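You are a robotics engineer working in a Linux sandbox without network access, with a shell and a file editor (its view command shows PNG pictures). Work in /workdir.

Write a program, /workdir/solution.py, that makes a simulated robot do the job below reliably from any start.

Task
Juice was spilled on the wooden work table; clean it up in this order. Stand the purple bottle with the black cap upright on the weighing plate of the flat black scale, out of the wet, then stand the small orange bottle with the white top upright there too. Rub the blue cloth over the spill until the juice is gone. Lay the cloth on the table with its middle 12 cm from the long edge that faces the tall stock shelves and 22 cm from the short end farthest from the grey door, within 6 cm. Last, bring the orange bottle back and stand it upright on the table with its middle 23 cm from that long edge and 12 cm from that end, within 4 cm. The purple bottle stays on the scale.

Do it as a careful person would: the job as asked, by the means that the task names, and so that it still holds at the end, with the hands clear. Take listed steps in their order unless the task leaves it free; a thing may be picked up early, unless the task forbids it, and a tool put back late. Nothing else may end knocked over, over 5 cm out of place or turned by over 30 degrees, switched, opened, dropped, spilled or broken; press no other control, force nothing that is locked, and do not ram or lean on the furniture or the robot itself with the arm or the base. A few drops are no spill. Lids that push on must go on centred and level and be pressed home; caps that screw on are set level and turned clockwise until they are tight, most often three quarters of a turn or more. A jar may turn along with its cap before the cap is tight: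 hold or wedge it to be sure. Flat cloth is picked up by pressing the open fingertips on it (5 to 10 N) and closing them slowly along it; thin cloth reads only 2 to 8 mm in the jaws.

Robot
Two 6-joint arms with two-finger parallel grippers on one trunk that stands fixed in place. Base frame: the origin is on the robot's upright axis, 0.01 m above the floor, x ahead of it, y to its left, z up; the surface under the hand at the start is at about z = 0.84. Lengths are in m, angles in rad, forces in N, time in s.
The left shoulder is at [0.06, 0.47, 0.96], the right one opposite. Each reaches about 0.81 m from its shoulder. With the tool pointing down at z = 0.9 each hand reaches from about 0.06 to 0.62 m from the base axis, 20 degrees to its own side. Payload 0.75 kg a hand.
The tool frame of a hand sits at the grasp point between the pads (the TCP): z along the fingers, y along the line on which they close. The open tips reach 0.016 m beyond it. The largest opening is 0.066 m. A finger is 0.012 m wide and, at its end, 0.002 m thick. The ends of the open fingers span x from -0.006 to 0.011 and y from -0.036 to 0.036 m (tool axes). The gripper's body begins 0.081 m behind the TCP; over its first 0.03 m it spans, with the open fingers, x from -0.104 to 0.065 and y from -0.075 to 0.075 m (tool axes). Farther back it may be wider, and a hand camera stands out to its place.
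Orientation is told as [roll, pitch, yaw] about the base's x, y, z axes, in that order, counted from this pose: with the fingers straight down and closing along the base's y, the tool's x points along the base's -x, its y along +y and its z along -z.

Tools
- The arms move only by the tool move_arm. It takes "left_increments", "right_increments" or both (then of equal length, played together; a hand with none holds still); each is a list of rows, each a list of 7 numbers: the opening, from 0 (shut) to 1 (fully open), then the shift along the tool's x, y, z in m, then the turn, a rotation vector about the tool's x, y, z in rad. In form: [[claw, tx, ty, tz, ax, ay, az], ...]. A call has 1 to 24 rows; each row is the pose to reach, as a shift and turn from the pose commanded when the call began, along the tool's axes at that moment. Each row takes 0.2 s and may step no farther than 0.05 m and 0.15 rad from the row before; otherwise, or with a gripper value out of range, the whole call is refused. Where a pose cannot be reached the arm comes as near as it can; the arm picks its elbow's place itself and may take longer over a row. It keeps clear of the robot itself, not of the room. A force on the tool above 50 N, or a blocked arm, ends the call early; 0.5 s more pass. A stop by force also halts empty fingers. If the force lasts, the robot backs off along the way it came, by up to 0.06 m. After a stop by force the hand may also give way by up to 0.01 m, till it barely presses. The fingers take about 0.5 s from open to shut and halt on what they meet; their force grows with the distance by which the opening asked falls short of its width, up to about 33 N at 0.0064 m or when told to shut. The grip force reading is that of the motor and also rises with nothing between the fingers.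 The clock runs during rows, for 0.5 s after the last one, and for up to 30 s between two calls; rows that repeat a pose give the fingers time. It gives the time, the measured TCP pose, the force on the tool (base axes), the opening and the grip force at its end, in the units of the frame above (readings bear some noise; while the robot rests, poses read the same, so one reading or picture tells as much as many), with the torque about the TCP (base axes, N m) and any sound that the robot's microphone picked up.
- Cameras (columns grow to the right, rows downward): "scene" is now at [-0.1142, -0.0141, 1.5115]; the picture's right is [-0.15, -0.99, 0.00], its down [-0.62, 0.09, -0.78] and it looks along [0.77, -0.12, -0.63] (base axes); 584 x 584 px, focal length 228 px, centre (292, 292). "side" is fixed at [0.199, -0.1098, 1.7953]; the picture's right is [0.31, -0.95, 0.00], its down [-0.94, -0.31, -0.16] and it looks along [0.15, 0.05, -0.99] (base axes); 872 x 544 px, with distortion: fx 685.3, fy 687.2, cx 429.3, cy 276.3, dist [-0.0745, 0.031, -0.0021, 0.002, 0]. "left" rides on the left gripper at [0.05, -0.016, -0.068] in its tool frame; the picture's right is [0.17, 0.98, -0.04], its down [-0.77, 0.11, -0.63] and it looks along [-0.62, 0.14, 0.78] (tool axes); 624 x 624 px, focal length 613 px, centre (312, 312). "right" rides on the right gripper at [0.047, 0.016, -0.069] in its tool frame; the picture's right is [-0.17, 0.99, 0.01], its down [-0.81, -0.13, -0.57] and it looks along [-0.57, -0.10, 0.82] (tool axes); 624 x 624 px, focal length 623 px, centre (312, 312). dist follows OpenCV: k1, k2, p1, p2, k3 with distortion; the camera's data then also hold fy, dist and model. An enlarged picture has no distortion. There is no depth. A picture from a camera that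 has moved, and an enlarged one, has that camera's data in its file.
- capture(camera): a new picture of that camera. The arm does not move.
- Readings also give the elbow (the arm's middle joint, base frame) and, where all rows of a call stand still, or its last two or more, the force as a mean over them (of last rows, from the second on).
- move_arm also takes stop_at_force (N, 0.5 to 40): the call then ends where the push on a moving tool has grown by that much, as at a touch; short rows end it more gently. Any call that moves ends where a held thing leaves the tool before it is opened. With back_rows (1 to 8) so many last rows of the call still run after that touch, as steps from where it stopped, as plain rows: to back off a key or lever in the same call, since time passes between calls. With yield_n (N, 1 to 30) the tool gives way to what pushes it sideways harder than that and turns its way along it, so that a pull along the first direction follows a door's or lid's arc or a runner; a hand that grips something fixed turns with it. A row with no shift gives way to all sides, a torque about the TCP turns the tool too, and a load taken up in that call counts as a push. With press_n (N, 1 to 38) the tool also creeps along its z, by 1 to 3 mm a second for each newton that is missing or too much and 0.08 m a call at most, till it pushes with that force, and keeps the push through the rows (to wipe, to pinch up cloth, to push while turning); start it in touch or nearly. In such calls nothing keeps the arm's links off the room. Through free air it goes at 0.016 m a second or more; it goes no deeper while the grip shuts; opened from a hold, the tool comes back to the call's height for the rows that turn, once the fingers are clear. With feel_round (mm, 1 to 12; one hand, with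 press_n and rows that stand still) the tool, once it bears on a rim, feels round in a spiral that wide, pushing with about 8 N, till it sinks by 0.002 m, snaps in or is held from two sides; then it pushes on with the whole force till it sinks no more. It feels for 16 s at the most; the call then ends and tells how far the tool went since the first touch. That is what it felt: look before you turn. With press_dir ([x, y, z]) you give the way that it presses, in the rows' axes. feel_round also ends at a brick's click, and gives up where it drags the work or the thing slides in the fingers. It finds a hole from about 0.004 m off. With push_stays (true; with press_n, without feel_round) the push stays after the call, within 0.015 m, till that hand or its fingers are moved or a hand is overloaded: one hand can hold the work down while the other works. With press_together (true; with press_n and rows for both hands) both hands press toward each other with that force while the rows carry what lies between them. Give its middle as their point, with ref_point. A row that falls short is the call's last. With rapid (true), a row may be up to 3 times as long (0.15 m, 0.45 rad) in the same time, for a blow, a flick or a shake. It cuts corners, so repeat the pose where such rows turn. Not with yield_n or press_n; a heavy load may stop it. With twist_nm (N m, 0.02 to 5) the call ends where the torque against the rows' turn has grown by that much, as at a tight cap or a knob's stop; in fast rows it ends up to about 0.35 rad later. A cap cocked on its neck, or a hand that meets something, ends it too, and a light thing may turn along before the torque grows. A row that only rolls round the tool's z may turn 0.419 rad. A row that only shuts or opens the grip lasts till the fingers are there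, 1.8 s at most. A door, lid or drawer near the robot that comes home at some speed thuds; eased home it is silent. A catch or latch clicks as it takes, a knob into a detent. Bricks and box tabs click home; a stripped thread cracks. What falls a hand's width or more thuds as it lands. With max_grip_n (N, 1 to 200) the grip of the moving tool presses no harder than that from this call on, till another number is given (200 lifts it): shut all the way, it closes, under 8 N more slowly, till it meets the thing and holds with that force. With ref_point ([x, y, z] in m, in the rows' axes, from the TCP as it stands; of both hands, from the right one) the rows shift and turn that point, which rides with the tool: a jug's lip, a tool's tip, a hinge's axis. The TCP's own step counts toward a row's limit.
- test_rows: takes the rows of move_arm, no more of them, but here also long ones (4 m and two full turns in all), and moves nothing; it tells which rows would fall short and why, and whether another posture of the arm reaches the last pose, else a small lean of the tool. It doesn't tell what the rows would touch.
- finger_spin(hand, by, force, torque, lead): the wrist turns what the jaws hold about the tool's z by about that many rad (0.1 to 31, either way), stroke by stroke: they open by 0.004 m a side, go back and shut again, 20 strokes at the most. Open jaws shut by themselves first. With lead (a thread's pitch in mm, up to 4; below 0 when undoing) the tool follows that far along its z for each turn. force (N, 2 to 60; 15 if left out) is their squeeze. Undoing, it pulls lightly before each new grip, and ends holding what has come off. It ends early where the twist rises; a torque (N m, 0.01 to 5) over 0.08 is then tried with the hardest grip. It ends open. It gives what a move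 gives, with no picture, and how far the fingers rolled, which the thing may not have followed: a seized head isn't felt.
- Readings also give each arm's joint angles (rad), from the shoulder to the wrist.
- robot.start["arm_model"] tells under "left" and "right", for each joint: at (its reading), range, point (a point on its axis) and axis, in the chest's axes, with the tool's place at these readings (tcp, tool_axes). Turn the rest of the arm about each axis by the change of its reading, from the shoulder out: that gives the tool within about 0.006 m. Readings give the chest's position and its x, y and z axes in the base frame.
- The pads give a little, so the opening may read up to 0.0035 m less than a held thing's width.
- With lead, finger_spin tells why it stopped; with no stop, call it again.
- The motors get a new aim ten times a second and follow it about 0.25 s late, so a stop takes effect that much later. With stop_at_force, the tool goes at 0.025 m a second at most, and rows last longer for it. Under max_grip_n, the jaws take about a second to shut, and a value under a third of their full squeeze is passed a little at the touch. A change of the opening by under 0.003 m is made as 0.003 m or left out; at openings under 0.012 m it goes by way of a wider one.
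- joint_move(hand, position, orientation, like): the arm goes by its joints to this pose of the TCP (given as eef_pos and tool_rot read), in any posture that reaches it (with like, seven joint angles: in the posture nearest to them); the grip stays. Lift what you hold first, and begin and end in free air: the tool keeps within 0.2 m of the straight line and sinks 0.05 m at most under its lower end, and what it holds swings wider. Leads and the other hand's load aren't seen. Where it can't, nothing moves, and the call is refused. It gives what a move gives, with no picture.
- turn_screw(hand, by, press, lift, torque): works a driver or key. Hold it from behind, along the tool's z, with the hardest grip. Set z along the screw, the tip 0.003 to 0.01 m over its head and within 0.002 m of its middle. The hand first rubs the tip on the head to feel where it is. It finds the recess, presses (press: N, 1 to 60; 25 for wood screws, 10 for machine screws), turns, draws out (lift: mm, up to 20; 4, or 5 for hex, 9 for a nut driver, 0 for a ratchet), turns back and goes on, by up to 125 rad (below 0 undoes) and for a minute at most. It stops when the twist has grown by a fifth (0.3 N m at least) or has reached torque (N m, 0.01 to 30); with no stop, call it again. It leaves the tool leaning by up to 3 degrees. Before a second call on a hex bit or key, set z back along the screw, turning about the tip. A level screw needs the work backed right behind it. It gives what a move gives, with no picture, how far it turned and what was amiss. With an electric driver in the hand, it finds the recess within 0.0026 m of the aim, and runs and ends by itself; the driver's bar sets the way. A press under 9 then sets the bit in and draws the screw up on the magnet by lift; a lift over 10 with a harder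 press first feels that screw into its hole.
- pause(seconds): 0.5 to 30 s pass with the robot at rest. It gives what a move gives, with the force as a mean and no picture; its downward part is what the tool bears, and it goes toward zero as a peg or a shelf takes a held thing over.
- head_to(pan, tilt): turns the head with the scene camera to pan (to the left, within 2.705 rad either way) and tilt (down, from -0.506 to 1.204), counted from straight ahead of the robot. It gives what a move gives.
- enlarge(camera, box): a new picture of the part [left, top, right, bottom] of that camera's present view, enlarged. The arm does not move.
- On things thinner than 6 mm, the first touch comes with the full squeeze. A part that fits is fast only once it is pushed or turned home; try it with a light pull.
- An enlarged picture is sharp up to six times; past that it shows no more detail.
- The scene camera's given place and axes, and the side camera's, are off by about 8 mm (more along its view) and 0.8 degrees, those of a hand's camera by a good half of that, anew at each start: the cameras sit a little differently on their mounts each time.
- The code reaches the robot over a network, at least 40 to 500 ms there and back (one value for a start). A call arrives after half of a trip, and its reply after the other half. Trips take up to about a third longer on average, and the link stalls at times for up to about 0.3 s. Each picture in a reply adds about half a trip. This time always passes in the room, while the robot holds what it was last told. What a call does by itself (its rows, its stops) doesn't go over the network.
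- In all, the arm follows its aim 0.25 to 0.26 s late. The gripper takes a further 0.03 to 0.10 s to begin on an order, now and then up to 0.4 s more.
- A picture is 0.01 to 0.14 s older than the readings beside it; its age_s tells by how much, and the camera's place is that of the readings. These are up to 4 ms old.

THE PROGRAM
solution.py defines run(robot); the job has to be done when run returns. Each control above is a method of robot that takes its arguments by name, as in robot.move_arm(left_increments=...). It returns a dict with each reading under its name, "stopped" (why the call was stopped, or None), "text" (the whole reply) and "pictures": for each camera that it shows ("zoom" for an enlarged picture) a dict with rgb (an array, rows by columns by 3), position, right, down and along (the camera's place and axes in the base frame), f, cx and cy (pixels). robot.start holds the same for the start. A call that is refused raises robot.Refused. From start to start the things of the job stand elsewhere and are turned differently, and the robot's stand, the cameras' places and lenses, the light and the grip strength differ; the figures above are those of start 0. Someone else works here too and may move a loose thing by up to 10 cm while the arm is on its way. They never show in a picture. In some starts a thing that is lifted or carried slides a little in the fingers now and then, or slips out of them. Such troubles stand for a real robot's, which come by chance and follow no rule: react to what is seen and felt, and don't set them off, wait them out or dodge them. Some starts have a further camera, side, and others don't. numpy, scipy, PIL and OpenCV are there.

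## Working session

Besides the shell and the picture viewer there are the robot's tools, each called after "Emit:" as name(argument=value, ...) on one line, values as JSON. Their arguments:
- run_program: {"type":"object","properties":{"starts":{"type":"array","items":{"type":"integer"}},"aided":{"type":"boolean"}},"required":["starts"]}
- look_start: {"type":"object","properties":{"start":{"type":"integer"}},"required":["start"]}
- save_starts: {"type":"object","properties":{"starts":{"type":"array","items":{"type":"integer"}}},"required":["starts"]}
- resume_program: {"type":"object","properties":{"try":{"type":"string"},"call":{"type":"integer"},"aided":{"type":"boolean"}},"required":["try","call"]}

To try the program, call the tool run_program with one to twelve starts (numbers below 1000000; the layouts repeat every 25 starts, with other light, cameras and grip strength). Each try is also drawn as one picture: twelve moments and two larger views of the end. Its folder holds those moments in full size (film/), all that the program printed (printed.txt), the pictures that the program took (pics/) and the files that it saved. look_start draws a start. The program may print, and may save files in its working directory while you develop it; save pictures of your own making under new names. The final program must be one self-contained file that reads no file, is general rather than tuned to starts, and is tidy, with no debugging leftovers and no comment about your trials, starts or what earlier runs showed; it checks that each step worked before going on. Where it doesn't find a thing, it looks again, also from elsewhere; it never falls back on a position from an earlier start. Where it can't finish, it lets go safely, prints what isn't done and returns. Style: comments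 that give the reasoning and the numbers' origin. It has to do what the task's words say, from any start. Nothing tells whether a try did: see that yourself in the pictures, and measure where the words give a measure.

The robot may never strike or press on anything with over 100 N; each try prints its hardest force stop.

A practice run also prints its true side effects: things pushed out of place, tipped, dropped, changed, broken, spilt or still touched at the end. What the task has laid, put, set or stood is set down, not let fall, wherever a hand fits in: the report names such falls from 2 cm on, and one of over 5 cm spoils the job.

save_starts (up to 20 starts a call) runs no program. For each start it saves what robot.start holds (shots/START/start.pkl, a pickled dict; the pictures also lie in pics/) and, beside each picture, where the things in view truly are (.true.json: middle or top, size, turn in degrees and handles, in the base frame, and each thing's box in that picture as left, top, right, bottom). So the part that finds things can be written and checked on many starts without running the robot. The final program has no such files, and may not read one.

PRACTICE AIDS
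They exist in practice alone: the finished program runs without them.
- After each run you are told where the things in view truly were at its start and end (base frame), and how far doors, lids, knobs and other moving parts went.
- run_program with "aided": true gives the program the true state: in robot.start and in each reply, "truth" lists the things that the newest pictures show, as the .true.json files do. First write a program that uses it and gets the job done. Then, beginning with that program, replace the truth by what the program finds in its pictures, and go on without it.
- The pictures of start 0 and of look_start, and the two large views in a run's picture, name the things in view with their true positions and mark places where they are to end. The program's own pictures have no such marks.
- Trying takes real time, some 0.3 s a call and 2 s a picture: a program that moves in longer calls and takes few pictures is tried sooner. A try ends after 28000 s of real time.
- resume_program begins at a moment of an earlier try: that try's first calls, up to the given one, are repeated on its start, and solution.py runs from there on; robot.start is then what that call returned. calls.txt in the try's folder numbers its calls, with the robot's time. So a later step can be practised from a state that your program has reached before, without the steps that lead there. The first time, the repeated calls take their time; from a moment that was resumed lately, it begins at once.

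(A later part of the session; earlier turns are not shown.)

View /workdir/dev/o.png

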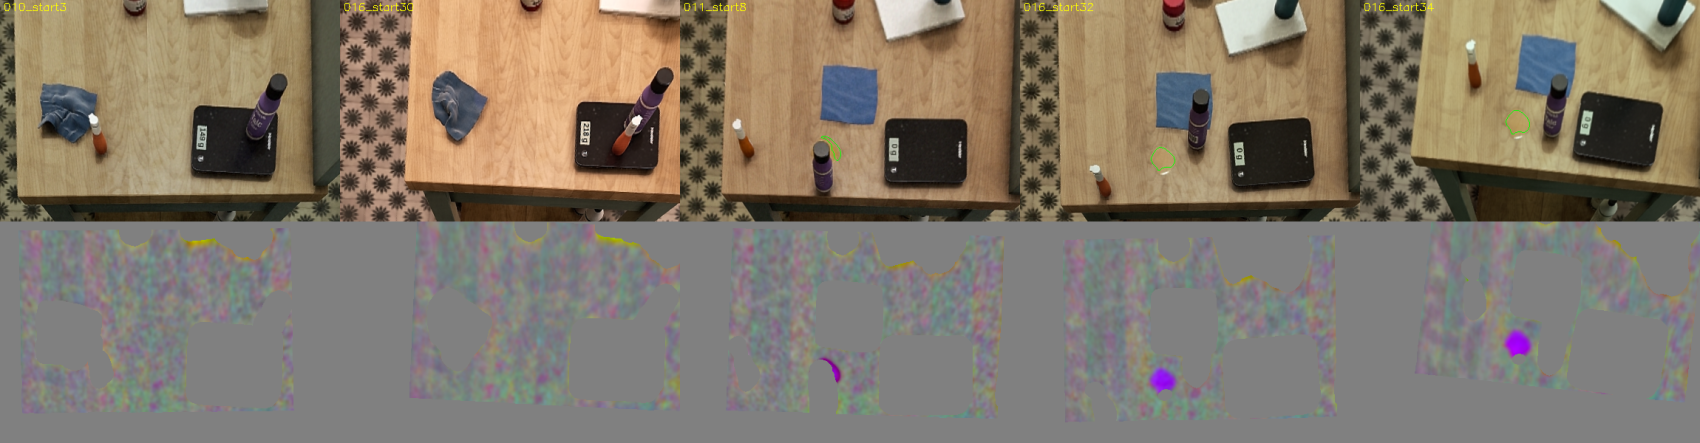

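```bash
cd /workdir/dev && wc -l a_vision.py b_arm.py c_job.py d_debug.py && cat a_vision.py
```

```text
  443 a_vision.py
  172 b_arm.py
  564 c_job.py
   64 d_debug.py
 1243 total
"""Clear two bottles onto the scale, wipe up the juice, lay the cloth aside, bring one bottle back.

The head camera maps the table with both arms out of its way, and every step is checked on such a
map before the next one begins. The map may be 2 cm off as a whole, so a bottle is gripped by what
the hand's own camera sees. The difference between the two sightings then carries other places on
the map over to that arm. Heights are finished by touch.

Lengths are in m, angles in rad, forces in N. The things' proportions and colours are read off
pictures of them; their size is fitted anew at each sighting.
"""
from collections import namedtuple
from contextlib import contextmanager, suppress

import cv2
import numpy as np
from scipy import ndimage
from scipy.optimize import least_squares
from scipy.spatial.transform import Rotation

UP = np.array([0.0, 0.0, 1.0])
FLAT = np.array([1.0, 1.0, 0.0])

# The task's measures: from the long edge, from the short end. The robot stands at the end that is
# farthest from the door with the shelves on its left, so these are its left and near edges.
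CLOTH_PLACE = np.array([0.12, 0.22])
BOTTLE_PLACE = np.array([0.23, 0.12])

# The map is a top view of the arms' reach in 2 mm cells, on a plane at about the table's height.
# What the real height differs by is measured along with the map's other errors.
MAP_Z = 0.85
CELL = 0.002
MAP = np.mgrid[0.85:0.15:-CELL, 0.5:-0.6:-CELL, MAP_Z:MAP_Z + 1][..., 0].transpose(1, 2, 0)

# The scale is a rounded slab. Its display and tare button take up one end, which leaves a plate of
# 0.146 by 0.14 whose middle lies a little toward the other end.
SCALE_HALF = np.array([0.11, 0.085])
SCALE_TOP = 0.018
PLATE_SHIFT = 0.018
PLATE_HALF = 0.07


class Setback(Exception):
    """Something went wrong that a fresh look and another attempt may mend."""


class Lost(Exception):
    """A step can't be finished."""


def ramp(x, low, high):
    return np.clip((x - low) / (high - low), 0, 1)


def length(v):
    return np.linalg.norm(v, axis=-1)


def heading(angle):
    return np.array([np.cos(angle), np.sin(angle), 0.0])


def bearing(v):
    return np.arctan2(v[1], v[0])


def upright(axis):
    return axis[2] > 0.9


def turned(rotation_vector):
    return Rotation.from_rotvec(rotation_vector).as_matrix()


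def swing(start, end):
    """The rotation vector that takes one unit vector to another by the shortest way."""
    normal = np.cross(start, end)
    return normal / max(length(normal), 1e-9) * np.arctan2(length(normal), start @ end)


def lathe(profile):
    """Points on a round solid, from its (height, radius) pairs."""
    return np.array([radius * heading(angle) + height * UP for height, radius in profile
                     for angle in np.radians(np.arange(0, 360, 15))])


def disc(radius):
    return cv2.getStructuringElement(cv2.MORPH_ELLIPSE, (2 * int(radius) + 1,) * 2)


# body, cap: its two convex parts.  hold: grip height, at the widest part and near the mass centre.
# lean: least outward lean of the hand, so that its body stays clear of a neighbouring bottle.
# stations: (back, up) of the TCP from the foot, where the hand camera has the whole bottle in view.
Bottle = namedtuple("Bottle", "colour body cap radius height hold lean stations")
PURPLE = Bottle("purple", lathe([(0.0115, 0.0233), (0.0845, 0.0233), (0.101, 0.018)]),
                lathe([(0.101, 0.0186), (0.119, 0.0186)]), radius=0.0233, height=0.119,
                hold=0.06, lean=0.1, stations=((0.075, 0.19), (0.04, 0.155)))
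ORANGE = Bottle("orange", lathe([(0.002, 0.0148), (0.019, 0.0162), (0.0305, 0.0149), (0.055, 0.0096)]),
                lathe([(0.055, 0.01), (0.084, 0.01)]), radius=0.0162, height=0.084,
                hold=0.031, lean=0.35, stations=((0.09, 0.13), (0.05, 0.075)))

# A bottle as fitted to pictures. wrist: how the hand is turned against its reading.
# match: the share of its outline that the pictures bear out.
Sighting = namedtuple("Sighting", "foot axis wrist match")


# ---------------------------------------------------------------------------------------- seeing

def sample(image, pixels):
    pixels = pixels.astype(np.float32)
    return cv2.remap(image, pixels[..., 0], pixels[..., 1], cv2.INTER_LINEAR,
                     borderMode=cv2.BORDER_REPLICATE)


class View:
    """A picture with its camera. Colours are logarithms of their ratio to the table's wood, which
    cancels the lamps' and the camera's cast."""

    def __init__(self, camera, picture, wood):
        self.camera = camera
        self.eye = np.array(picture["position"], float)
        self.axes = np.array([picture["right"], picture["down"], picture["along"]], float)
        self.focal = picture["f"]
        self.centre = np.array([picture["cx"], picture["cy"]]) - 0.5
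        self.size = np.array(picture["rgb"].shape[1::-1])
        self.tcp, self.tool = self.eye, np.eye(3)

        # Wood is the commonest warm, bright colour before the robot. A picture with next to none
        # of it goes by the same camera's last one.
        rgb = cv2.GaussianBlur(picture["rgb"].astype(np.float32), (0, 0), 1.0)
        pixels = self.project(np.mgrid[0.33:0.75:0.005, -0.4:0.25:0.005, MAP_Z:MAP_Z + 1].T[0])
        found = sample(rgb, pixels)[self.shows(pixels)]
        found = found[(found[:, 0] > 1.15 * found[:, 2]) & (found[:, 1] > 50)]
        if len(found) > 100:
            wood = np.median(found, axis=0)
        self.wood = np.median(rgb, axis=(0, 1)) if wood is None else wood

        log = np.log(rgb / self.wood + 0.05)  # the offset quiets the grain in black things
        red, blue, light = log[..., 0] - log[..., 1], log[..., 2] - log[..., 1], log[..., 1]
        self.tone = np.dstack([2 * red, 2 * blue, light])
        # Typical (red, blue): purple (0.2, 0.65), orange (0.6, -0.5), cloth (-0.35, 0.5), white
        # (-0.15, 0.3), teal (-0.55, 0.3), red (1.1, 0), shaded wood (0.1, -0.1). The ramps lie between.
        self.colour = {
            "purple": ramp(blue, 0.25, 0.5) * ramp(red, -0.15, 0.03) * ramp(red, 0.8, 0.6),
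            "orange": ramp(red, 0.15, 0.45) * ramp(blue, 0.1, -0.15),
            "blue": (ramp(blue - red, 0.4, 0.6) * ramp(red, -0.1, -0.2)
                     * ramp(blue + red, -0.2, -0.05) * ramp(light, 0.3, 0.1)),
            "black": ramp(light, -0.55, -1.0)}

    def project(self, points):
        seen = (points - self.eye) @ self.axes.T
        return self.centre + self.focal * seen[..., :2] / np.maximum(seen[..., 2:], 0.005)

    def shows(self, pixels):
        return np.all((pixels >= 2) & (pixels < self.size - 2), axis=-1)

    def ground(self, pixel, z):
        ray = np.append((pixel - self.centre) / self.focal, 1) @ self.axes
        return self.eye + ray * (z - self.eye[2]) / min(ray[2], -0.01)

    def mapped(self, image, height=0.0):
        """The image as seen from above, for things of that height; zero outside the picture."""
        pixels = self.project(MAP + height * UP)
        top = sample(image, pixels)
        top[~self.shows(pixels)] = 0
        return top

    def share(self, colour, points):
        """How much of the points' hull has this colour."""
        mask = np.zeros(self.size[::-1], np.uint8)
        cv2.fillConvexPoly(mask, cv2.convexHull(self.project(points).astype(np.int32)), 1)
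        return self.colour[colour][mask > 0].sum() / max(mask.sum(), 1)

    def patches(self, bottle, z):
        """Pixels at the middles of bottle-sized patches of the bottle's colour, largest first."""
        mask = cv2.morphologyEx((self.colour[bottle.colour] > 0.6).astype(np.uint8), cv2.MORPH_OPEN, disc(1))
        radius = self.focal * bottle.radius / length(self.ground(self.centre, z) - self.eye)
        mask = cv2.morphologyEx(mask, cv2.MORPH_CLOSE, disc(min(radius, 30)))  # bridges the label
        _, _, stats, middles = cv2.connectedComponentsWithStats(mask)
        areas = stats[1:, cv2.CC_STAT_AREA]
        return [middles[1 + k] for k in np.argsort(-areas) if areas[k] > 0.5 * radius ** 2]


def outline(pixels, count=60):
    """Evenly spaced points round the pixels' hull, as weights of the pixels, and outward normals."""
    ring = cv2.convexHull(pixels.astype(np.float32), returnPoints=False)[:, 0]
    ring = np.append(ring, ring[0])
    sides = np.diff(pixels[ring], axis=0)
    run = np.append(0, np.cumsum(length(sides)))
    at = (np.arange(count) + 0.5) * run[-1] / count
    side = np.searchsorted(run, at) - 1
    part = (at - run[side]) / length(sides[side])
    weights = np.zeros((count, len(pixels)))
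    weights[np.arange(count), ring[side]] = 1 - part
    weights[np.arange(count), ring[side + 1]] = part
    return weights, sides[side, ::-1] * [1, -1] / length(sides[side])[:, None]


def nearest_edges(image, pixels, normals, reach):
    """The best edge within reach along each normal, and how clear it is (0 to 1). In a single
    colour's image an edge is where that colour ends; in the tone image it is any change."""
    steps = np.arange(-reach - 3, reach + 4)
    profile = sample(image, pixels[:, None] + steps[:, None] * normals[:, None])
    drop = ndimage.correlate1d(profile, np.array([1, 1, 1, 0, -1, -1, -1]) / 3, axis=1)[:, 3:-3]
    steps = steps[3:-3]
    if drop.ndim == 3:
        drop = length(drop) / (length(drop) + 0.25)
    best = np.argmax(drop * (1 - 0.4 * (steps / reach) ** 2), axis=1)
    return pixels + steps[best, None] * normals, ramp(drop[np.arange(len(best)), best], 0.15, 0.5)


def fit_outlines(model, guess, spread, reaches):
    """Pull a model's outlines onto the edges in the pictures, searching ever fewer pixels far.

    model(values) lists (view, pixels of a convex part, image in which its edge shows). The values
    are held to the guess with the given spreads. Returns them and the share of outline found."""
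    guess, spread = np.array(guess), np.array(spread)
    change = np.zeros(len(guess))
    for reach in reaches:
        targets, clear, shown = [], [], []
        for view, pixels, image in model(guess + change * spread):
            weights, normals = outline(pixels)
            edges, strength = nearest_edges(image, weights @ pixels, normals, reach)
            targets.append((weights, normals, edges))
            shown.append(view.shows(weights @ pixels))
            clear.append(strength * shown[-1])
        clear = np.concatenate(clear)

        def misses(x):
            return np.concatenate([np.sum((weights @ part[1] - edges) * normals, axis=1)
                                   for part, (weights, normals, edges) in zip(model(guess + x * spread), targets)])

        def cost(x):  # Cauchy loss: labels, shadows and fingers in front count for little
            miss = misses(x) / max(1.5, reach / 5)
            return np.append(np.sign(miss) * np.sqrt(clear * np.log1p(miss ** 2)), x)

        change = least_squares(cost, change, method="lm", xtol=1e-3, ftol=1e-3).x
    return guess + change * spread, clear[abs(misses(change)) < 2.5].sum() / max(np.sum(shown), 30)


def fit_bottle(bottle, views, guess, reaches, spread, wrist=0.0, held=False):
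    """Refine a sighting in one view or two. spread and wrist say how far its foot and the hand's
    turn may be off. The joints have some 2 mm of play, so an earlier view may disagree with the
    last one by that much."""
    sway = 0.06 if held else 0.02 if upright(guess.axis) else 0.1

    def model(x):
        frame = turned(x[3:6]) @ turned(swing(UP, guess.axis))
        parts = []
        for view in views:
            foot = x[:3] if view is views[-1] else x[:3] + x[9:12]
            for solid, image in ((bottle.body, view.colour[bottle.colour]), (bottle.cap, view.tone)):
                points = foot + x[12] * solid @ frame.T
                points = view.tcp + (points - view.tcp) @ turned(view.tool @ x[6:9])
                parts.append((view, view.project(points), image))
        return parts

    x, match = fit_outlines(model, [*guess.foot, 0, 0, 0, *guess.wrist, 0, 0, 0, 1],
                            [*spread, *[sway] * 3, *[wrist] * 3, *[0.001] * 3, 0.015], reaches)
    axis = turned(x[3:6]) @ guess.axis
    # An outline alone could be anything's; the label leaves over a third of the body its colour.
    view = views[-1]
    body = view.tcp + (x[:3] + bottle.body @ turned(swing(UP, axis)).T - view.tcp) @ turned(view.tool @ x[6:9])
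    return Sighting(x[:3], axis, x[6:9], match * ramp(view.share(bottle.colour, body), 0.1, 0.3))


def slide_onto(bottle, view, guess, reach):
    """Shift a guess, at its height and by about reach at most, to where the picture has the
    bottle's colour on the body but neither on the cap nor round it. Done at a quarter of the size."""
    frame = turned(swing(UP, guess.axis))
    waist = guess.foot + bottle.hold * guess.axis
    middle = view.project(waist)
    masks = np.zeros((2, 161, 161), np.uint8)
    for mask, solid in zip(masks, (bottle.body, bottle.cap)):
        pixels = (view.project(guess.foot + solid @ frame.T) - middle) / 4 + 80.5
        cv2.fillConvexPoly(mask, cv2.convexHull(pixels.astype(np.int32)), 1)
    body = masks[0] > masks[1] * ((view.eye - waist) @ guess.axis > 0)
    template = 2.0 * body - cv2.dilate(masks.max(axis=0), disc(3))
    colour = cv2.resize(view.colour[bottle.colour], None, fx=0.25, fy=0.25, interpolation=cv2.INTER_AREA)
    score = cv2.filter2D(colour, -1, template, borderType=cv2.BORDER_CONSTANT)
    pixels = 4 * np.dstack(np.indices(score.shape)[::-1]) + 1.5
    score[length(pixels - middle) > view.focal * reach / length(view.eye - waist)] = -np.inf
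    return guess._replace(foot=guess.foot + view.ground(pixels.reshape(-1, 2)[score.argmax()], waist[2]) - waist)


def best_of(sightings):
    return max(sightings, key=lambda seen: seen.match, default=Sighting(None, None, None, 0))


def find_edge(view, outward, pivot, farthest):
    """The table's edge in about this direction from the pivot, as (normal, offset), or None.

    It is the 0.6 m line with the most change across it and nothing but wood just inside it."""
    offsets = np.arange(0.05, farthest, CELL)
    best, edge = 0.18, None  # the joints between the planks reach 0.15
    for angle in outward + np.radians(np.arange(-20, 20, 0.25)):
        normal = heading(angle)
        line = pivot + np.linspace(-0.3, 0.3, 80)[:, None] * np.cross(UP, normal)
        tone = sample(view.tone, view.project(line[:, None] + offsets[:, None] * normal))
        change = np.tanh(length(ndimage.correlate1d(tone, [0.5, 0.5, 0, -0.5, -0.5], axis=1)))
        foreign = ramp(length(tone), 0.5, 0.9).mean(axis=0)
        score = change.mean(axis=0) - np.convolve(foreign, [0] + [1 / 15] * 15)[:len(offsets)]
        if score.max() > best:
            best, edge = score.max(), (normal, normal @ pivot + offsets[score.argmax()])
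    return edge


class Table:
    """The table's left and near edges, and the finders for what is on it. All is on the map."""

    def __init__(self, edges):
        self.normals = np.array([normal for normal, _ in edges])
        self.offsets = np.array([offset for _, offset in edges])
        self.area = self.holds(MAP)
        self.scale = None  # its middle on the table
        self.scale_axes = None  # rows: toward the display, and across

    @classmethod
    def find(cls, view):
        edges = [find_edge(view, np.pi / 2, np.array([0.65, 0, MAP_Z]), 0.55),
                 find_edge(view, np.pi, np.array([0.5, -0.08, MAP_Z]), 0.36)]
        return cls(edges) if all(edges) else None

    def measure(self, points):
        """Distances from the long edge and from the short end."""
        return self.offsets - points @ self.normals.T

    def place(self, measures):
        return np.linalg.solve([*self.normals, UP], [*(self.offsets - measures), MAP_Z])

    def holds(self, points, margin=0.0):
        """Whether these lie on the part of the top that is short of the backboard and in reach."""
        measures = self.measure(points)
        return np.all((measures > -margin) & (measures < [0.76, 0.52]), axis=-1)

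    def off_scale(self, points):
        return np.max(abs((points - self.scale) @ self.scale_axes.T) - SCALE_HALF, axis=-1)

    def support(self, point, margin=0.0):
        """The height of what a thing at this point stands on."""
        return MAP_Z + SCALE_TOP * (self.off_scale(point) < margin)

    def on_plate(self, far=0.0, left=0.0):
        """A point of the weighing plate, counted from its middle along the plate's own sides."""
        ahead = max([*self.scale_axes, *-self.scale_axes], key=lambda axis: axis[0])
        return (self.scale - PLATE_SHIFT * self.scale_axes[0] + SCALE_TOP * UP
                + far * ahead + left * np.cross(UP, ahead))

    def bare(self, view):
        """The cells that show wood or juice: no thing, and no deep shadow."""
        red, blue, light = np.moveaxis(cv2.GaussianBlur(view.mapped(view.tone), (0, 0), 1.5), 2, 0)
        return self.area & view.shows(view.project(MAP)) & (light > -0.35) & (red < 0.6) & (blue - red < 0.4)

    def find_scale(self, view):
        """Find the black slab with wood round it. Once known, it is sought near its last place: it
        can have been pushed by 0.1, but not turned round."""
        black = view.mapped(view.colour["black"], SCALE_TOP)[::2, ::2]
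        cells = MAP[::2, ::2]
        if self.scale is None:
            allowed, angles = self.holds(cells, -0.03), np.arange(0, np.pi, 0.1)
        else:
            allowed, angles = length(cells - self.scale) < 0.12, bearing(self.scale_axes[0]) + np.arange(-0.7, 0.71, 0.1)
        around = np.mgrid[40:-41:-1, 40:-41:-1].transpose(1, 2, 0) * 2 * CELL
        guesses = []
        for angle in angles:
            off = np.max(abs(around @ turned(angle * UP)[:2, :2]) - SCALE_HALF, axis=2)
            inside, rim = off < -0.004, (off > 0.008) & (off < 0.024)
            score = cv2.filter2D(black, -1, 2 * inside / inside.sum() - rim / rim.sum()) * allowed
            guesses.append((score.max(), *cells.reshape(-1, 3)[score.argmax(), :2], angle))

        rounding = lathe([(0.002, 0.018), (SCALE_TOP, 0.018)]) @ turned(0.1 * UP)
        slab = rounding + np.sign(rounding) * [*(SCALE_HALF - 0.018), 0]

        def model(x):
            points = [x[0], x[1], MAP_Z] + x[3] * slab @ turned(x[2] * UP).T
            return [(view, view.project(points), view.colour["black"])]

        x, match = fit_outlines(model, [*max(guesses)[1:], 1], [0.01, 0.01, 0.1, 0.02], (10, 6, 4, 3))
        if match < 0.6:
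            return None
        middle, along = np.array([x[0], x[1], MAP_Z]), heading(x[2])
        end = np.array([[a, b, SCALE_TOP] for a in (0.065, 0.1) for b in (-0.04, 0.04)]) @ turned(x[2] * UP).T
        if self.scale is None and view.share("black", middle + end) > view.share("black", middle + end * [-1, -1, 1]):
            along = -along  # the lit display makes its end the less black one
        self.scale, self.scale_axes = middle, np.array([along, np.cross(UP, along)])
        return middle

    def follow_scale(self, view):
        """A black arm over the scale blurs its outline, so that is only fitted anew once wood shows
        inside it: a strip of 5 mm is 3 % of it."""
        if np.mean(length(view.mapped(view.tone))[self.off_scale(MAP) < -0.005] < 0.3) > 0.03:
            self.find_scale(view)

    def find_cloth(self, view):
        """The cloth's cells. Even bunched up it covers 30 square cm."""
        blue = (view.mapped(view.colour["blue"], 0.003) > 0.5) & self.holds(MAP, 0.03)
        blue = cv2.morphologyEx(blue.astype(np.uint8), cv2.MORPH_CLOSE, disc(0.01 / CELL))
        labels, _ = ndimage.label(ndimage.binary_fill_holes(blue))
        cloth = labels == 1 + np.argmax(np.bincount(labels.ravel(), minlength=2)[1:])
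        return cloth if cloth.sum() * CELL ** 2 > 0.003 else None

    def oddness(self, view):
        """How each bare cell's tone differs from the wood round it, in units of the wood's own
        scatter. Juice is close to wood in colour, but not in a way in which the grain varies."""
        tone = cv2.GaussianBlur(view.mapped(view.tone), (0, 0), 1.5)
        bare = cv2.erode(self.bare(view).astype(np.uint8), disc(0.012 / CELL)) > 0
        wood = bare
        for _ in range(3):
            if wood.sum() < 1000:
                return np.zeros_like(tone)
            weight = wood.astype(np.float32)[..., None]
            odd = tone - (cv2.GaussianBlur(tone * weight, (0, 0), 0.06 / CELL)
                          / (cv2.GaussianBlur(weight, (0, 0), 0.06 / CELL)[..., None] + 1e-6))
            scatter = np.linalg.cholesky(np.cov(odd[wood].T) + 1e-5 * np.eye(3))
            odd = (odd @ np.linalg.inv(scatter).T * bare[..., None]).astype(np.float32)
            wood = bare & (cv2.GaussianBlur(length(odd), (0, 0), 2) < 3)
        return odd

    def find_spill(self, view):
        """The puddle's cells. Over a 5 cm disc, wood is odd by 4 units at most and juice by 20."""
        odd = self.oddness(view)
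        kernel = disc(0.024 / CELL)
        mean = cv2.filter2D(odd, -1, kernel / kernel.sum())
        peak = np.unravel_index(length(mean).argmax(), mean.shape[:2])
        if length(mean[peak]) < 8:
            return None
        labels, _ = ndimage.label(cv2.GaussianBlur(odd, (0, 0), 1) @ mean[peak] > 0.5 * length(mean[peak]) ** 2)
        return labels == labels[peak] if labels[peak] else None

    def sight_bottle(self, bottle, view, pixel, axis):
        """Fit the bottle at this pixel with about this axis, on the table or on the scale as its
        place demands."""
        rise = bottle.hold if upright(axis) else bottle.radius
        z = self.support(view.ground(pixel, MAP_Z + SCALE_TOP + rise))
        guess = Sighting(view.ground(pixel, z + rise) - bottle.hold * axis, axis, np.zeros(3), 0)
        reach, wrist = (0.04, 0.0) if view.camera == "scene" else (0.08, 0.03)
        return fit_bottle(bottle, [view], slide_onto(bottle, view, guess, reach), (12, 8, 4),
                          spread=0.01 * FLAT, wrist=wrist)

    def postures(self, bottle, view, pixel):
        """Two readings of the bottle at this pixel: upright, and the best of 18 ways of lying."""
        return [self.sight_bottle(bottle, view, pixel, UP),
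                best_of(self.sight_bottle(bottle, view, pixel, heading(angle))
                        for angle in np.radians(np.arange(0, 360, 20)))]
```

```bash
cd /workdir/dev && cat b_arm.py
```

```text
# ---------------------------------------------------------------------------------------- moving

FINGERS_DOWN = np.diag([-1.0, 1.0, -1.0])
FULL_OPENING = 0.066
TIP = 0.016  # the fingertips reach this far beyond the TCP
# From the arm's model: the wrist lies 0.2 behind the TCP, and the links take it 0.61 from the
# shoulder. The last centimetre is left unused, where the elbow straightens.
WRIST = 0.2
REACH = 0.6
# The last 2 cm of a finger (tool axes, y from its pad): a wedge that ends 12 by 2 mm.
FINGER = np.array([[x, y, TIP] for x in (-0.006, 0.006) for y in (0.0005, 0.002)]
                  + [[x, y, TIP - 0.02] for x in (-0.01, 0.01) for y in (0.002, 0.011)])
TRAVEL_Z = MAP_Z + 0.22  # 6 cm between the fingertips and the tall bottle on the scale


def oriented(angles):
    """The tool's axes (columns) at this roll, pitch and yaw."""
    return Rotation.from_euler("xyz", angles).as_matrix() @ FINGERS_DOWN


def tool_axes(azimuth, lean):
    """Fingers down, their tips leaning toward the azimuth, and closing across it."""
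    return oriented([0, -lean, azimuth])


class Arm:
    """One arm. Rows count from the commanded pose (aim), which is kept apart from the reading."""

    def __init__(self, robot, side):
        self.robot, self.side = robot, side
        sign = 1 if side == "left" else -1
        self.shoulder = np.array([0.06, sign * 0.47, 0.96])
        self.rest = np.array([0.32, sign * 0.44, 1.12])  # beside the table, out of the head's view
        self.parked = False
        self.claw = 1.0
        self.camera_error = None
        self.landmarks = []  # (place on the map, how far from there this arm found it)
        self.read(robot.start)
        self.aim, self.aim_axes = self.tcp, self.axes

    def read(self, reply):
        self.tcp = np.array(reply[self.side + "_eef_pos"])
        self.axes = oriented(reply[self.side + "_tool_rot"])
        self.width = reply[self.side + "_width"]
        self.joints = reply[self.side + "_joint angles"]

    def from_map(self, point):
        """A map point in this arm's readings, going mostly by the nearest landmarks."""
        if not self.landmarks:
            return point
        places, errors = map(np.array, zip(*self.landmarks))
        return point + np.average(errors, axis=0, weights=1 / (length(places - point) ** 2 + 0.05 ** 2))

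    def azimuth(self, point):
        return bearing(point - self.shoulder)

    def wrist(self, tcp, axes):
        """Where the wrist is at this pose, from the shoulder."""
        return tcp - WRIST * axes[:, 2] - self.shoulder

    def lean_for(self, point, least=0.0, azimuth=None):
        """The least lean with which the TCP gets to the point and 6 cm above it, with 1 cm to spare."""
        azimuth = self.azimuth(point) if azimuth is None else azimuth
        for lean in np.arange(least, 1.3, 0.02):
            if length(self.wrist(point + 0.06 * UP, tool_axes(azimuth, lean))) < REACH - 0.01:
                return lean
        return np.pi / 2

    def drawn_in(self, tcp, axes):
        """The point, drawn level toward the shoulder as far as the arm's length demands."""
        wrist = self.wrist(tcp, axes)
        return tcp - max(length(wrist * FLAT) - np.sqrt(REACH ** 2 - wrist[2] ** 2), 0) * heading(bearing(wrist))

    def play(self, poses, **options):
        """Run through (TCP, axes, claw) poses, 24 to a call. A call that ends early is a setback."""
        self.parked = False
        for first in range(0, len(poses), 24):
            batch = [(self.drawn_in(tcp, axes), axes, claw) for tcp, axes, claw in poses[first:first + 24]]
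            into_tool = self.aim_axes.T
            rows = [[float(value) for value in (claw, *into_tool @ (tcp - self.aim),
                                                *Rotation.from_matrix(into_tool @ axes).as_rotvec())]
                    for tcp, axes, claw in batch]
            if "press_n" in options:
                options["press_dir"] = (into_tool @ -UP).tolist()
            reply = self.robot.move_arm(**{self.side + "_increments": rows}, **options)
            self.read(reply)
            self.aim, self.aim_axes, self.claw = batch[-1]
            if reply["stopped"] or "out of reach" in reply["text"]:
                self.aim, self.aim_axes = self.tcp, self.axes
                raise Setback(reply["stopped"] or "the arm fell short of a pose")
            if "press_n" in options:  # pressing leaves the aim a little under the surface
                self.aim = self.aim * FLAT + (self.tcp[2] - 0.003) * UP

    def angles(self, tcp, axes):
        """Roll, pitch and yaw of a pose, the yaw within the half turn that the wrist can roll."""
        yaw = self.azimuth(tcp) * UP
        return Rotation.from_matrix(turned(-yaw) @ axes @ FINGERS_DOWN).as_euler("xyz") + yaw

    def go(self, tcp, axes=None, claw=None, step=0.04, dwell=0, **options):
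        """Move in a straight line by at most step a row, then hold still for dwell rows."""
        angles = self.angles(self.aim, self.aim_axes)
        turn = np.zeros(3) if axes is None else self.angles(tcp, axes) - angles
        count = int(max(length(tcp - self.aim) / step, abs(turn).sum() / 0.14)) + 1
        self.play([(self.aim + part * (tcp - self.aim), oriented(angles + part * turn),
                    self.claw if claw is None else claw)
                   for part in np.minimum(np.arange(1, count + dwell + 1) / count, 1)], **options)

    def glide(self, tcp, axes):
        """Go level at the height of this pose, at 7 cm a second, after any climb to it. Friction
        keeps the hand 2 cm under its aim where the shoulder has to lift, as on any way inward,
        and 7 mm under it elsewhere."""
        inward = length((tcp - self.shoulder) * FLAT) < length((self.aim - self.shoulder) * FLAT)
        tcp = tcp + (0.02 if inward else 0.007) * UP
        if tcp[2] > self.aim[2] + 0.005:
            self.go(self.aim * FLAT + (tcp[2] + 0.005) * UP, step=0.015)
        self.go(tcp, axes, step=0.014)

    def trim(self, tcp):
        """Make up for what the soft joints have left of the way to this point."""
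        if length(tcp - self.tcp) > 0.02:
            raise Setback("the hand is held up on its way")
        if length(tcp - self.tcp) > 0.003:
            self.go(self.aim + tcp - self.tcp)

    def work_fingers(self, claw, rows, **options):
        start = min(max(self.width / FULL_OPENING, 0), 1)
        self.play([(self.aim, self.aim_axes, part) for part in [*np.linspace(start, claw, rows), claw]], **options)

    def touch_down(self, force):
        """Creep down till the hand sinks no more. The force reading has too much friction in it to
        show so light a touch, but the height shows it."""
        for rows in [8] + [4] * 15:
            before = self.tcp[2]
            self.go(self.aim, dwell=rows - 1, press_n=force)
            if before - self.tcp[2] < 0.0005:
                return self.tcp[2]
        raise Setback("the hand found nothing to rest on")

    def rise(self):
        if self.aim[2] < TRAVEL_Z - 0.01:
            self.go(self.aim * FLAT + TRAVEL_Z * UP)

    def travel(self, tcp, axes, claw):
        """Come to a pose from above, and from the shoulder's side, where the arm has the reach."""
        drop = max(TRAVEL_Z - tcp[2], 0)
        self.rise()
        self.go(tcp + drop * (UP - 0.5 * heading(self.azimuth(tcp))), axes, claw)
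        self.go(tcp, dwell=1)

    def face(self, point):
        """From the resting place, turn the hand's camera toward the point."""
        self.rise()
        self.go(self.rest, tool_axes(bearing(point - self.rest), 0.1), 1, dwell=1)

    def park(self):
        if not self.parked:
            self.rise()
            self.go(self.rest, FINGERS_DOWN)
            # The only absolute command: it ends any drift between the aim kept here and the robot's.
            self.read(self.robot.joint_move(hand=self.side, position=self.rest.tolist(),
                                            orientation=[0.0, 0.0, 0.0], like=self.joints))
            self.parked = True

    def let_go(self):
        """Lower whatever is held till it rests, open the hand and take it up."""
        if self.claw == 0:
            if self.width > 0.01:
                self.touch_down(5)
            self.work_fingers(1, 4)
        self.rise()
```

```bash
cd /workdir/dev && sed -n 1,330p c_job.py
```

```text
# --------------------------------------------------------------------------------------- the job

ATTEMPTS = 8
MOST_LEAN = 0.72  # beyond this the hand's body comes within 2 cm of the scale's top
CLEARANCE = 0.025  # under a carried bottle: enough for the heights' errors, and a harmless fall
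GOOD_MATCH = 0.5  # a bottle in plain view gives 0.7 to 0.85, as its cap hides some of the body
PINCHED = 0.0008  # shut on nothing the jaws read 0, on cloth 2 mm or more


class Job:
    def __init__(self, robot):
        self.robot = robot
        self.arms = {side: Arm(robot, side) for side in ("left", "right")}
        self.wood = {}  # by camera
        self.head = None  # the head camera's whole view
        self.table = None
        self.bottles = {}  # last sightings on the map, by colour
        self.spill = None

    # ------------------------------------------------------------------------------------ looking

    def look(self, camera, box=None):
        if box is None:
            picture = self.robot.capture(camera=camera)["pictures"][camera]
        else:
            picture = self.robot.enlarge(camera=camera, box=box)["pictures"]["zoom"]
        view = View(camera, picture, self.wood.get(camera))
        self.wood[camera] = view.wood
        arm = self.arms.get(camera)
        if arm:
            view.tcp, view.tool = arm.tcp, arm.axes
            if arm.camera_error is not None:
                view.eye = view.eye - arm.axes @ arm.camera_error
        return view

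    def look_at(self, *points):
        """The head's view, enlarged to a square that takes in these points."""
        pixels = self.head.project(np.array(points))
        side = int(min(np.ptp(pixels, axis=0).max(), self.head.size.min()))
        corner = np.clip((pixels.min(axis=0) + pixels.max(axis=0) - side) / 2, 0, self.head.size - side)
        left, top = map(int, corner)
        return self.look("scene", [left, top, left + side, top + side])

    def overview(self):
        return self.look_at([0.22, 0.45, MAP_Z], [0.22, -0.52, MAP_Z], [0.8, 0, MAP_Z])

    def close_up(self, point, radius):
        return self.look_at(point + [0, radius, 0], point - [0, radius, 0])

    def turn_head(self, pan):
        self.robot.head_to(pan=pan, tilt=0.87)  # looks at the table 0.45 ahead
        self.head = self.look("scene")

    def search(self, name, finder):
        """Find a thing with the arms out of the way. Failing that, look again with the head turned
        to either side, and then with each hand's camera from over the table."""
        self.free_hands()
        found = finder(self.overview())
        if found is None:
            for pan in (0.35, -0.35, 0.0):
                self.turn_head(pan)
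                found = finder(self.overview()) if found is None else found
        for arm in self.arms.values():
            for ahead in (0.4, 0.7):
                if found is None and self.table:
                    arm.face(np.array([ahead, 0, MAP_Z]))
                    found = finder(self.look(arm.side))
            arm.park()
        if found is None:
            raise Lost(f"the {name} is nowhere to be seen")
        return found

    def posture(self, bottle, readings):
        """Choose between the upright and the lying reading. To one camera, a bottle that lies
        pointing away looks much like one that stands; in doubt a hand looks from the side."""
        matches = np.array([seen.match for seen in readings])
        if np.ptp(matches) < 0.1:
            waist = readings[0].foot + bottle.hold * UP
            arm = min(self.arms.values(), key=lambda arm: length(waist - arm.rest))
            arm.face(waist)
            view = self.look(arm.side)
            arm.park()
            matches += [self.table.sight_bottle(bottle, view, view.project(waist), seen.axis).match
                        for seen in readings]
        return readings[matches.argmax()]

    def find_bottle(self, bottle):
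        def finder(view):
            if view.camera == "scene":
                self.table.find_scale(view)
            pixels = [pixel for pixel in view.patches(bottle, MAP_Z)
                      if self.table.holds(view.ground(pixel, MAP_Z + bottle.radius), 0.02)]
            for pixel in pixels[:3]:
                point = view.ground(pixel, MAP_Z + bottle.hold)
                close = self.close_up(point, 0.1) if view.camera == "scene" else view
                readings = self.table.postures(bottle, close, close.project(point))
                if best_of(readings).match > GOOD_MATCH:
                    return self.posture(bottle, readings)
            return None

        self.bottles[bottle.colour] = self.search(bottle.colour + " bottle", finder)
        return self.bottles[bottle.colour]

    def find_cloth(self):
        return self.search("cloth", self.table.find_cloth)

    def note_spill(self, view):
        """Add what this view shows of the spill to what is known, as things may hide parts of it."""
        seen = self.table.find_spill(view)
        if seen is not None:
            self.spill = seen if self.spill is None else self.spill | seen
        return self.spill

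    def neighbour(self, bottle):
        """The other bottle, and points along it on the map."""
        other = ORANGE if bottle is PURPLE else PURPLE
        seen = self.bottles[other.colour]
        return other, seen.foot + np.linspace(0, other.height, 5)[:, None] * seen.axis

    def calibrate(self, arm):
        """Find how the hand's camera sits from where it sees its own fingers, at two openings."""
        shots = []
        for claw in (0.4, 0.75):
            arm.go(arm.aim, claw=claw, dwell=2)
            shots.append((self.look(arm.side), arm.width))

        def model(error):
            return [(view, view.project(view.tcp + ((FINGER + [0, width / 2, 0]) * [1, side, 1] + error) @ view.tool.T),
                     view.colour["black"]) for view, width in shots for side in (-1, 1)]

        error, match = fit_outlines(model, [0, 0, 0], [0.005] * 3, (70, 35, 20, 10, 6, 4))
        if match > 0.35:  # about half of a wedge's outline runs inside the finger
            arm.camera_error = error

    # ------------------------------------------------------------------------------------ bottles

    def approach_azimuth(self, arm, bottle, foot):
        """From the shoulder, but turned aside as far as it takes to keep the open hand (0.06 to
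        either side of the TCP, and behind it) 4 cm from the other bottle's axis."""
        _, points = self.neighbour(bottle)

        def room(aside):
            ahead, across, _ = ((points - foot) @ turned((arm.azimuth(foot) + aside) * UP)).T
            gaps = np.hypot(np.maximum(abs(ahead + 0.07) - 0.082, 0), np.maximum(abs(across) - 0.06, 0))
            return min(gaps.min(), 0.04)

        return arm.azimuth(foot) + max((0, -0.2, 0.2, -0.4, 0.4, -0.7, 0.7, -1, 1), key=room)

    def home_in(self, arm, bottle, on_map, stations):
        """Bring the open hand to two (offset from the foot, axes) stations in turn, and fit the
        bottle to the hand camera's pictures there. Returns the sighting and the last view."""
        seen = on_map._replace(foot=arm.from_map(on_map.foot))
        (offset, axes), (near_offset, near_axes) = stations
        arm.travel(seen.foot + offset, axes, 1)
        if arm.camera_error is None:
            self.calibrate(arm)
            arm.go(arm.aim, claw=1, dwell=1)
        far = self.look(arm.side)
        first = fit_bottle(bottle, [far], slide_onto(bottle, far, seen, 0.06), (30, 20, 10, 5),
                           spread=(0.03, 0.03, 0.015), wrist=0.06)
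        if first.match < GOOD_MATCH:
            raise Setback(f"the {bottle.colour} bottle isn't where it was")
        # The two sightings only make a landmark if the head still sees the bottle in its place. If
        # it doesn't, either the hand hides it, and earlier landmarks agree, or it has been moved.
        check = self.close_up(on_map.foot + bottle.hold * on_map.axis, 0.1)
        again = fit_bottle(bottle, [check], on_map, (5,), spread=0.003 * FLAT)
        in_place = again.match > 0.7 * on_map.match
        if not in_place and not (arm.landmarks and length(first.foot - seen.foot) < 0.02):
            raise Setback(f"the {bottle.colour} bottle has been moved")

        arm.go(first.foot + near_offset, near_axes, step=0.03, dwell=1)
        near = self.look(arm.side)
        seen = fit_bottle(bottle, [far, near], first, (40, 20, 10, 5), spread=[0.01] * 3, wrist=0.05)
        if seen.match < GOOD_MATCH or length(seen.foot - first.foot) > 0.02:
            raise Setback(f"the {bottle.colour} bottle has been moved")
        if in_place:
            arm.landmarks.append((again.foot, seen.foot - again.foot))
        return seen, near

    def close_on(self, arm, bottle, seen, earlier, offset, axes):
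        """Put the open hand round the bottle, at this offset from its foot, centre it on a last
        look, and grip. Returns the hold: the bottle's sighting in the tool's axes, from the TCP."""
        arm.go(seen.foot + offset - 0.02 * axes[:, 2], axes, step=0.02)
        arm.go(seen.foot + offset, step=0.01, dwell=1)
        last = fit_bottle(bottle, [earlier, self.look(arm.side)], seen, (50, 25, 12, 5),
                          spread=[0.005] * 3, wrist=0.04)
        if last.match < 0.3:
            raise Setback(f"the {bottle.colour} bottle isn't between the fingers")
        arm.trim(last.foot + offset)
        arm.go(arm.aim, claw=0, max_grip_n=20)  # over ten times its weight, and gentle on plastic
        if not 0.5 * bottle.radius < arm.width < 2.4 * bottle.radius:
            raise Setback(f"the fingers missed the {bottle.colour} bottle")
        return last._replace(foot=(last.foot - arm.tcp) @ arm.axes, axis=last.axis @ arm.axes)

    def check_hold(self, arm, bottle, hold):
        """Look how the bottle sits in the hand now; it can have slid down by some centimetres."""
        if arm.width < 0.5 * bottle.radius:
            raise Setback(f"the {bottle.colour} bottle slipped out")
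        view = self.look(arm.side)
        seen = best_of(fit_bottle(bottle, [view], hold._replace(foot=arm.tcp + arm.axes @ hold.foot - slide * UP,
                                                                axis=arm.axes @ hold.axis),
                                  (50, 25, 12, 5), spread=(0.004, 0.004, 0.008), held=True)
                       for slide in np.arange(0, 0.045, 0.01))
        if seen.match < 0.35:
            return hold
        return seen._replace(foot=(seen.foot - arm.tcp) @ arm.axes, axis=seen.axis @ arm.axes)

    def carry(self, arm, bottle, hold, goal):
        """Take the gripped bottle to goal() and stand it there. It goes low, in legs of 0.1, with a
        look at the hold and at the scale before each, since either may have shifted."""
        other, other_points = self.neighbour(bottle)
        arm.go(arm.aim + (CLEARANCE + 0.02) * UP, step=0.015)  # going up, the arm stays 2 cm short
        for _ in range(12):
            hold = self.check_hold(arm, bottle, hold)
            if goal()[2] > MAP_Z:
                self.table.follow_scale(self.overview())
            target = arm.from_map(goal())
            foot = arm.aim + arm.aim_axes @ hold.foot
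            way = (target - foot) * FLAT
            if length(way) < 0.01:
                break
            part = 1 / np.ceil(length(way) / 0.11)
            track = foot - target + goal() + np.linspace(0, part, 12)[:, None] * way
            floor = self.table.support(track, bottle.radius + 0.03).max()
            if length((track[:, None] - other_points) * FLAT).min() < bottle.radius + other.radius + 0.02:
                floor = other_points[:, 2].max() + other.radius * (np.ptp(other_points[:, 2]) < 0.05)
            climb = (floor - goal()[2] + target[2] + CLEARANCE - foot[2]) * UP
            turn = self.approach_azimuth(arm, bottle, goal()) - bearing(np.cross(arm.aim_axes[:, 1], UP))
            axes = turned(part * turn * UP) @ arm.aim_axes
            arm.glide(foot + part * way + climb - axes @ hold.foot, axes)
        else:
            raise Setback(f"the {bottle.colour} bottle's place keeps changing")
        self.set_down(arm, bottle, hold, target)

    def set_down(self, arm, bottle, hold, target):
        """Lower the bottle, plumb, till it rests; open, and leave upward and back."""
        axes = arm.aim_axes
        tilt = swing(axes @ hold.axis, UP)
        if length(tilt) > 0.1:  # less is within the fit's error, and a bottle rights itself from 0.3
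            axes = turned(tilt) @ axes
        tcp = target - axes @ hold.foot
        arm.go(tcp + 0.012 * UP, axes, step=0.01)
        arm.trim(tcp * FLAT + arm.tcp * UP)
        if arm.touch_down(4) > tcp[2] + 0.004:  # friction may have passed for the table
            arm.touch_down(8)
        arm.go(arm.aim + 0.003 * UP)
        arm.work_fingers(1, 4)
        arm.go(target + (bottle.height + 0.07) * UP - 0.04 * np.cross(axes[:, 1], UP), step=0.025)

    def relay_spot(self):
        """A dry, free spot that both arms reach: up to 5 cm of room counts first, then reach."""
        room = ndimage.distance_transform_edt(self.table.bare(self.overview())) * CELL
        if self.spill is not None:  # the fingers may pass over the juice, so it needs less room
            room = np.minimum(room, ndimage.distance_transform_edt(~self.spill) * CELL + 0.012)
        room = np.minimum(room, self.table.measure(MAP).min(axis=2) - 0.025)  # and an edge needs more
        room = np.minimum(room, length(MAP - self.table.place(BOTTLE_PLACE)) - 0.02)  # not yet its turn
        stretch = np.max([length((MAP - arm.shoulder) * FLAT) for arm in self.arms.values()], axis=0)
        score = np.minimum(room, 0.05) - 0.1 * stretch - np.maximum(stretch - 0.68, 0)
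        return MAP.reshape(-1, 3)[score.argmax()]

    def move_bottle(self, bottle, on_map, goal):
        """Take an upright bottle to goal(), or, if no arm reaches both ends, to where the other
        arm can take over. Tells whether it went the whole way."""
        def lean(arm):
            return max(arm.lean_for(arm.from_map(foot) + bottle.hold * UP, bottle.lean,
                                    self.approach_azimuth(arm, bottle, foot)) for foot in (on_map.foot, goal()))

        whole_way = min(map(lean, self.arms.values())) <= MOST_LEAN
        if not whole_way:
            goal = self.relay_spot().copy
        arm = min(self.arms.values(), key=lean)
        if lean(arm) > 1:
            raise Setback(f"the {bottle.colour} bottle is out of reach")
        azimuth = self.approach_azimuth(arm, bottle, on_map.foot)
        stations = []
        for back, up in bottle.stations:
            offset = up * UP - back * heading(azimuth)
            least = arm.lean_for(arm.from_map(on_map.foot) + offset - 0.04 * UP, bottle.lean, azimuth)
            stations.append((offset, tool_axes(azimuth, least)))
        seen, view = self.home_in(arm, bottle, on_map, stations)
        # The lean has to stay as it is from grip to release, or the bottle would tilt with it.
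        axes = tool_axes(azimuth, lean(arm))
        if arm.aim[2] > seen.foot[2] + bottle.height:  # come down over the cap, which is narrower
            arm.go(seen.foot + (bottle.height + 0.025) * UP, axes, step=0.02)
        self.carry(arm, bottle, self.close_on(arm, bottle, seen, view, bottle.hold * UP, axes), goal)
        return whole_way

    def raise_bottle(self, bottle, on_map):
        """Stand a fallen bottle up on a free spot. It is taken below its neck, the fingers leaning
        toward its foot by 0.3 to 0.45, so that the hand clears the table after the quarter turn. If
        no arm reaches it like that, it is first laid on that spot, across the arm's direction."""
        neck = 0.68 * bottle.height

        def lean(arm):
            return arm.lean_for(arm.from_map(on_map.foot + neck * on_map.axis), -0.45, bearing(on_map.axis))

        arm = min(self.arms.values(), key=lambda arm: (lean(arm), length(on_map.foot - arm.shoulder)))
        slant, spot, azimuth = lean(arm), self.relay_spot(), arm.azimuth(on_map.foot)
        if slant > MOST_LEAN or 0 < self.table.off_scale(on_map.foot + neck * on_map.axis) < 0.035:
            raise Lost(f"the {bottle.colour} bottle lies where the fingers can't get round it")

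        def along(axis):  # the wrist rolls by 3 at most; the closing jaws turn the bottle by the rest
            return tool_axes(azimuth + np.clip(bearing(axis @ turned(azimuth * UP)), -2.8, 2.8), slant)

        sight = tool_axes(bearing(on_map.axis), slant + 0.5)[:, 2]  # about where the camera looks
        seen, view = self.home_in(arm, bottle, on_map, [(bottle.hold * on_map.axis - back * sight, along(on_map.axis))
                                                        for back in (0.12, 0.07)])
        offset = neck * seen.axis * FLAT + (TIP + 0.005 - bottle.radius) * UP  # the tips stay off the table
        hold = self.close_on(arm, bottle, seen, view, offset, along(seen.axis))
        in_line = turned(swing(hold.axis, hold.axis * [1, 0, 1]))
        hold = hold._replace(foot=in_line @ hold.foot, axis=in_line @ hold.axis)

        target = arm.from_map(spot)
        azimuth, forward = arm.azimuth(target), np.sign(arm.shoulder[1])
        above = target * FLAT + (arm.tcp[2] + CLEARANCE) * UP
        arm.glide(above, arm.aim_axes)
        if slant > -0.3:
            arm.glide(above, tool_axes(azimuth + 2 * forward, slant))
            arm.let_go()
        else:  # turned 0.5 aside: in line with the arm, the wrist would be straight and lose an axis
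            arm.glide(above, tool_axes(azimuth + 0.5 * forward, slant))
            axes = tool_axes(azimuth + 0.5 * forward, slant + np.pi / 2)
            arm.go(target + 2 * CLEARANCE * UP - axes @ hold.foot, axes)
            self.set_down(arm, bottle, self.check_hold(arm, bottle, hold), target)

    def stand(self, bottle, goal, good, set_down=False):
        """See to it that the bottle has been set down, and stands upright, where good(foot) holds."""
        for _ in range(ATTEMPTS):
```

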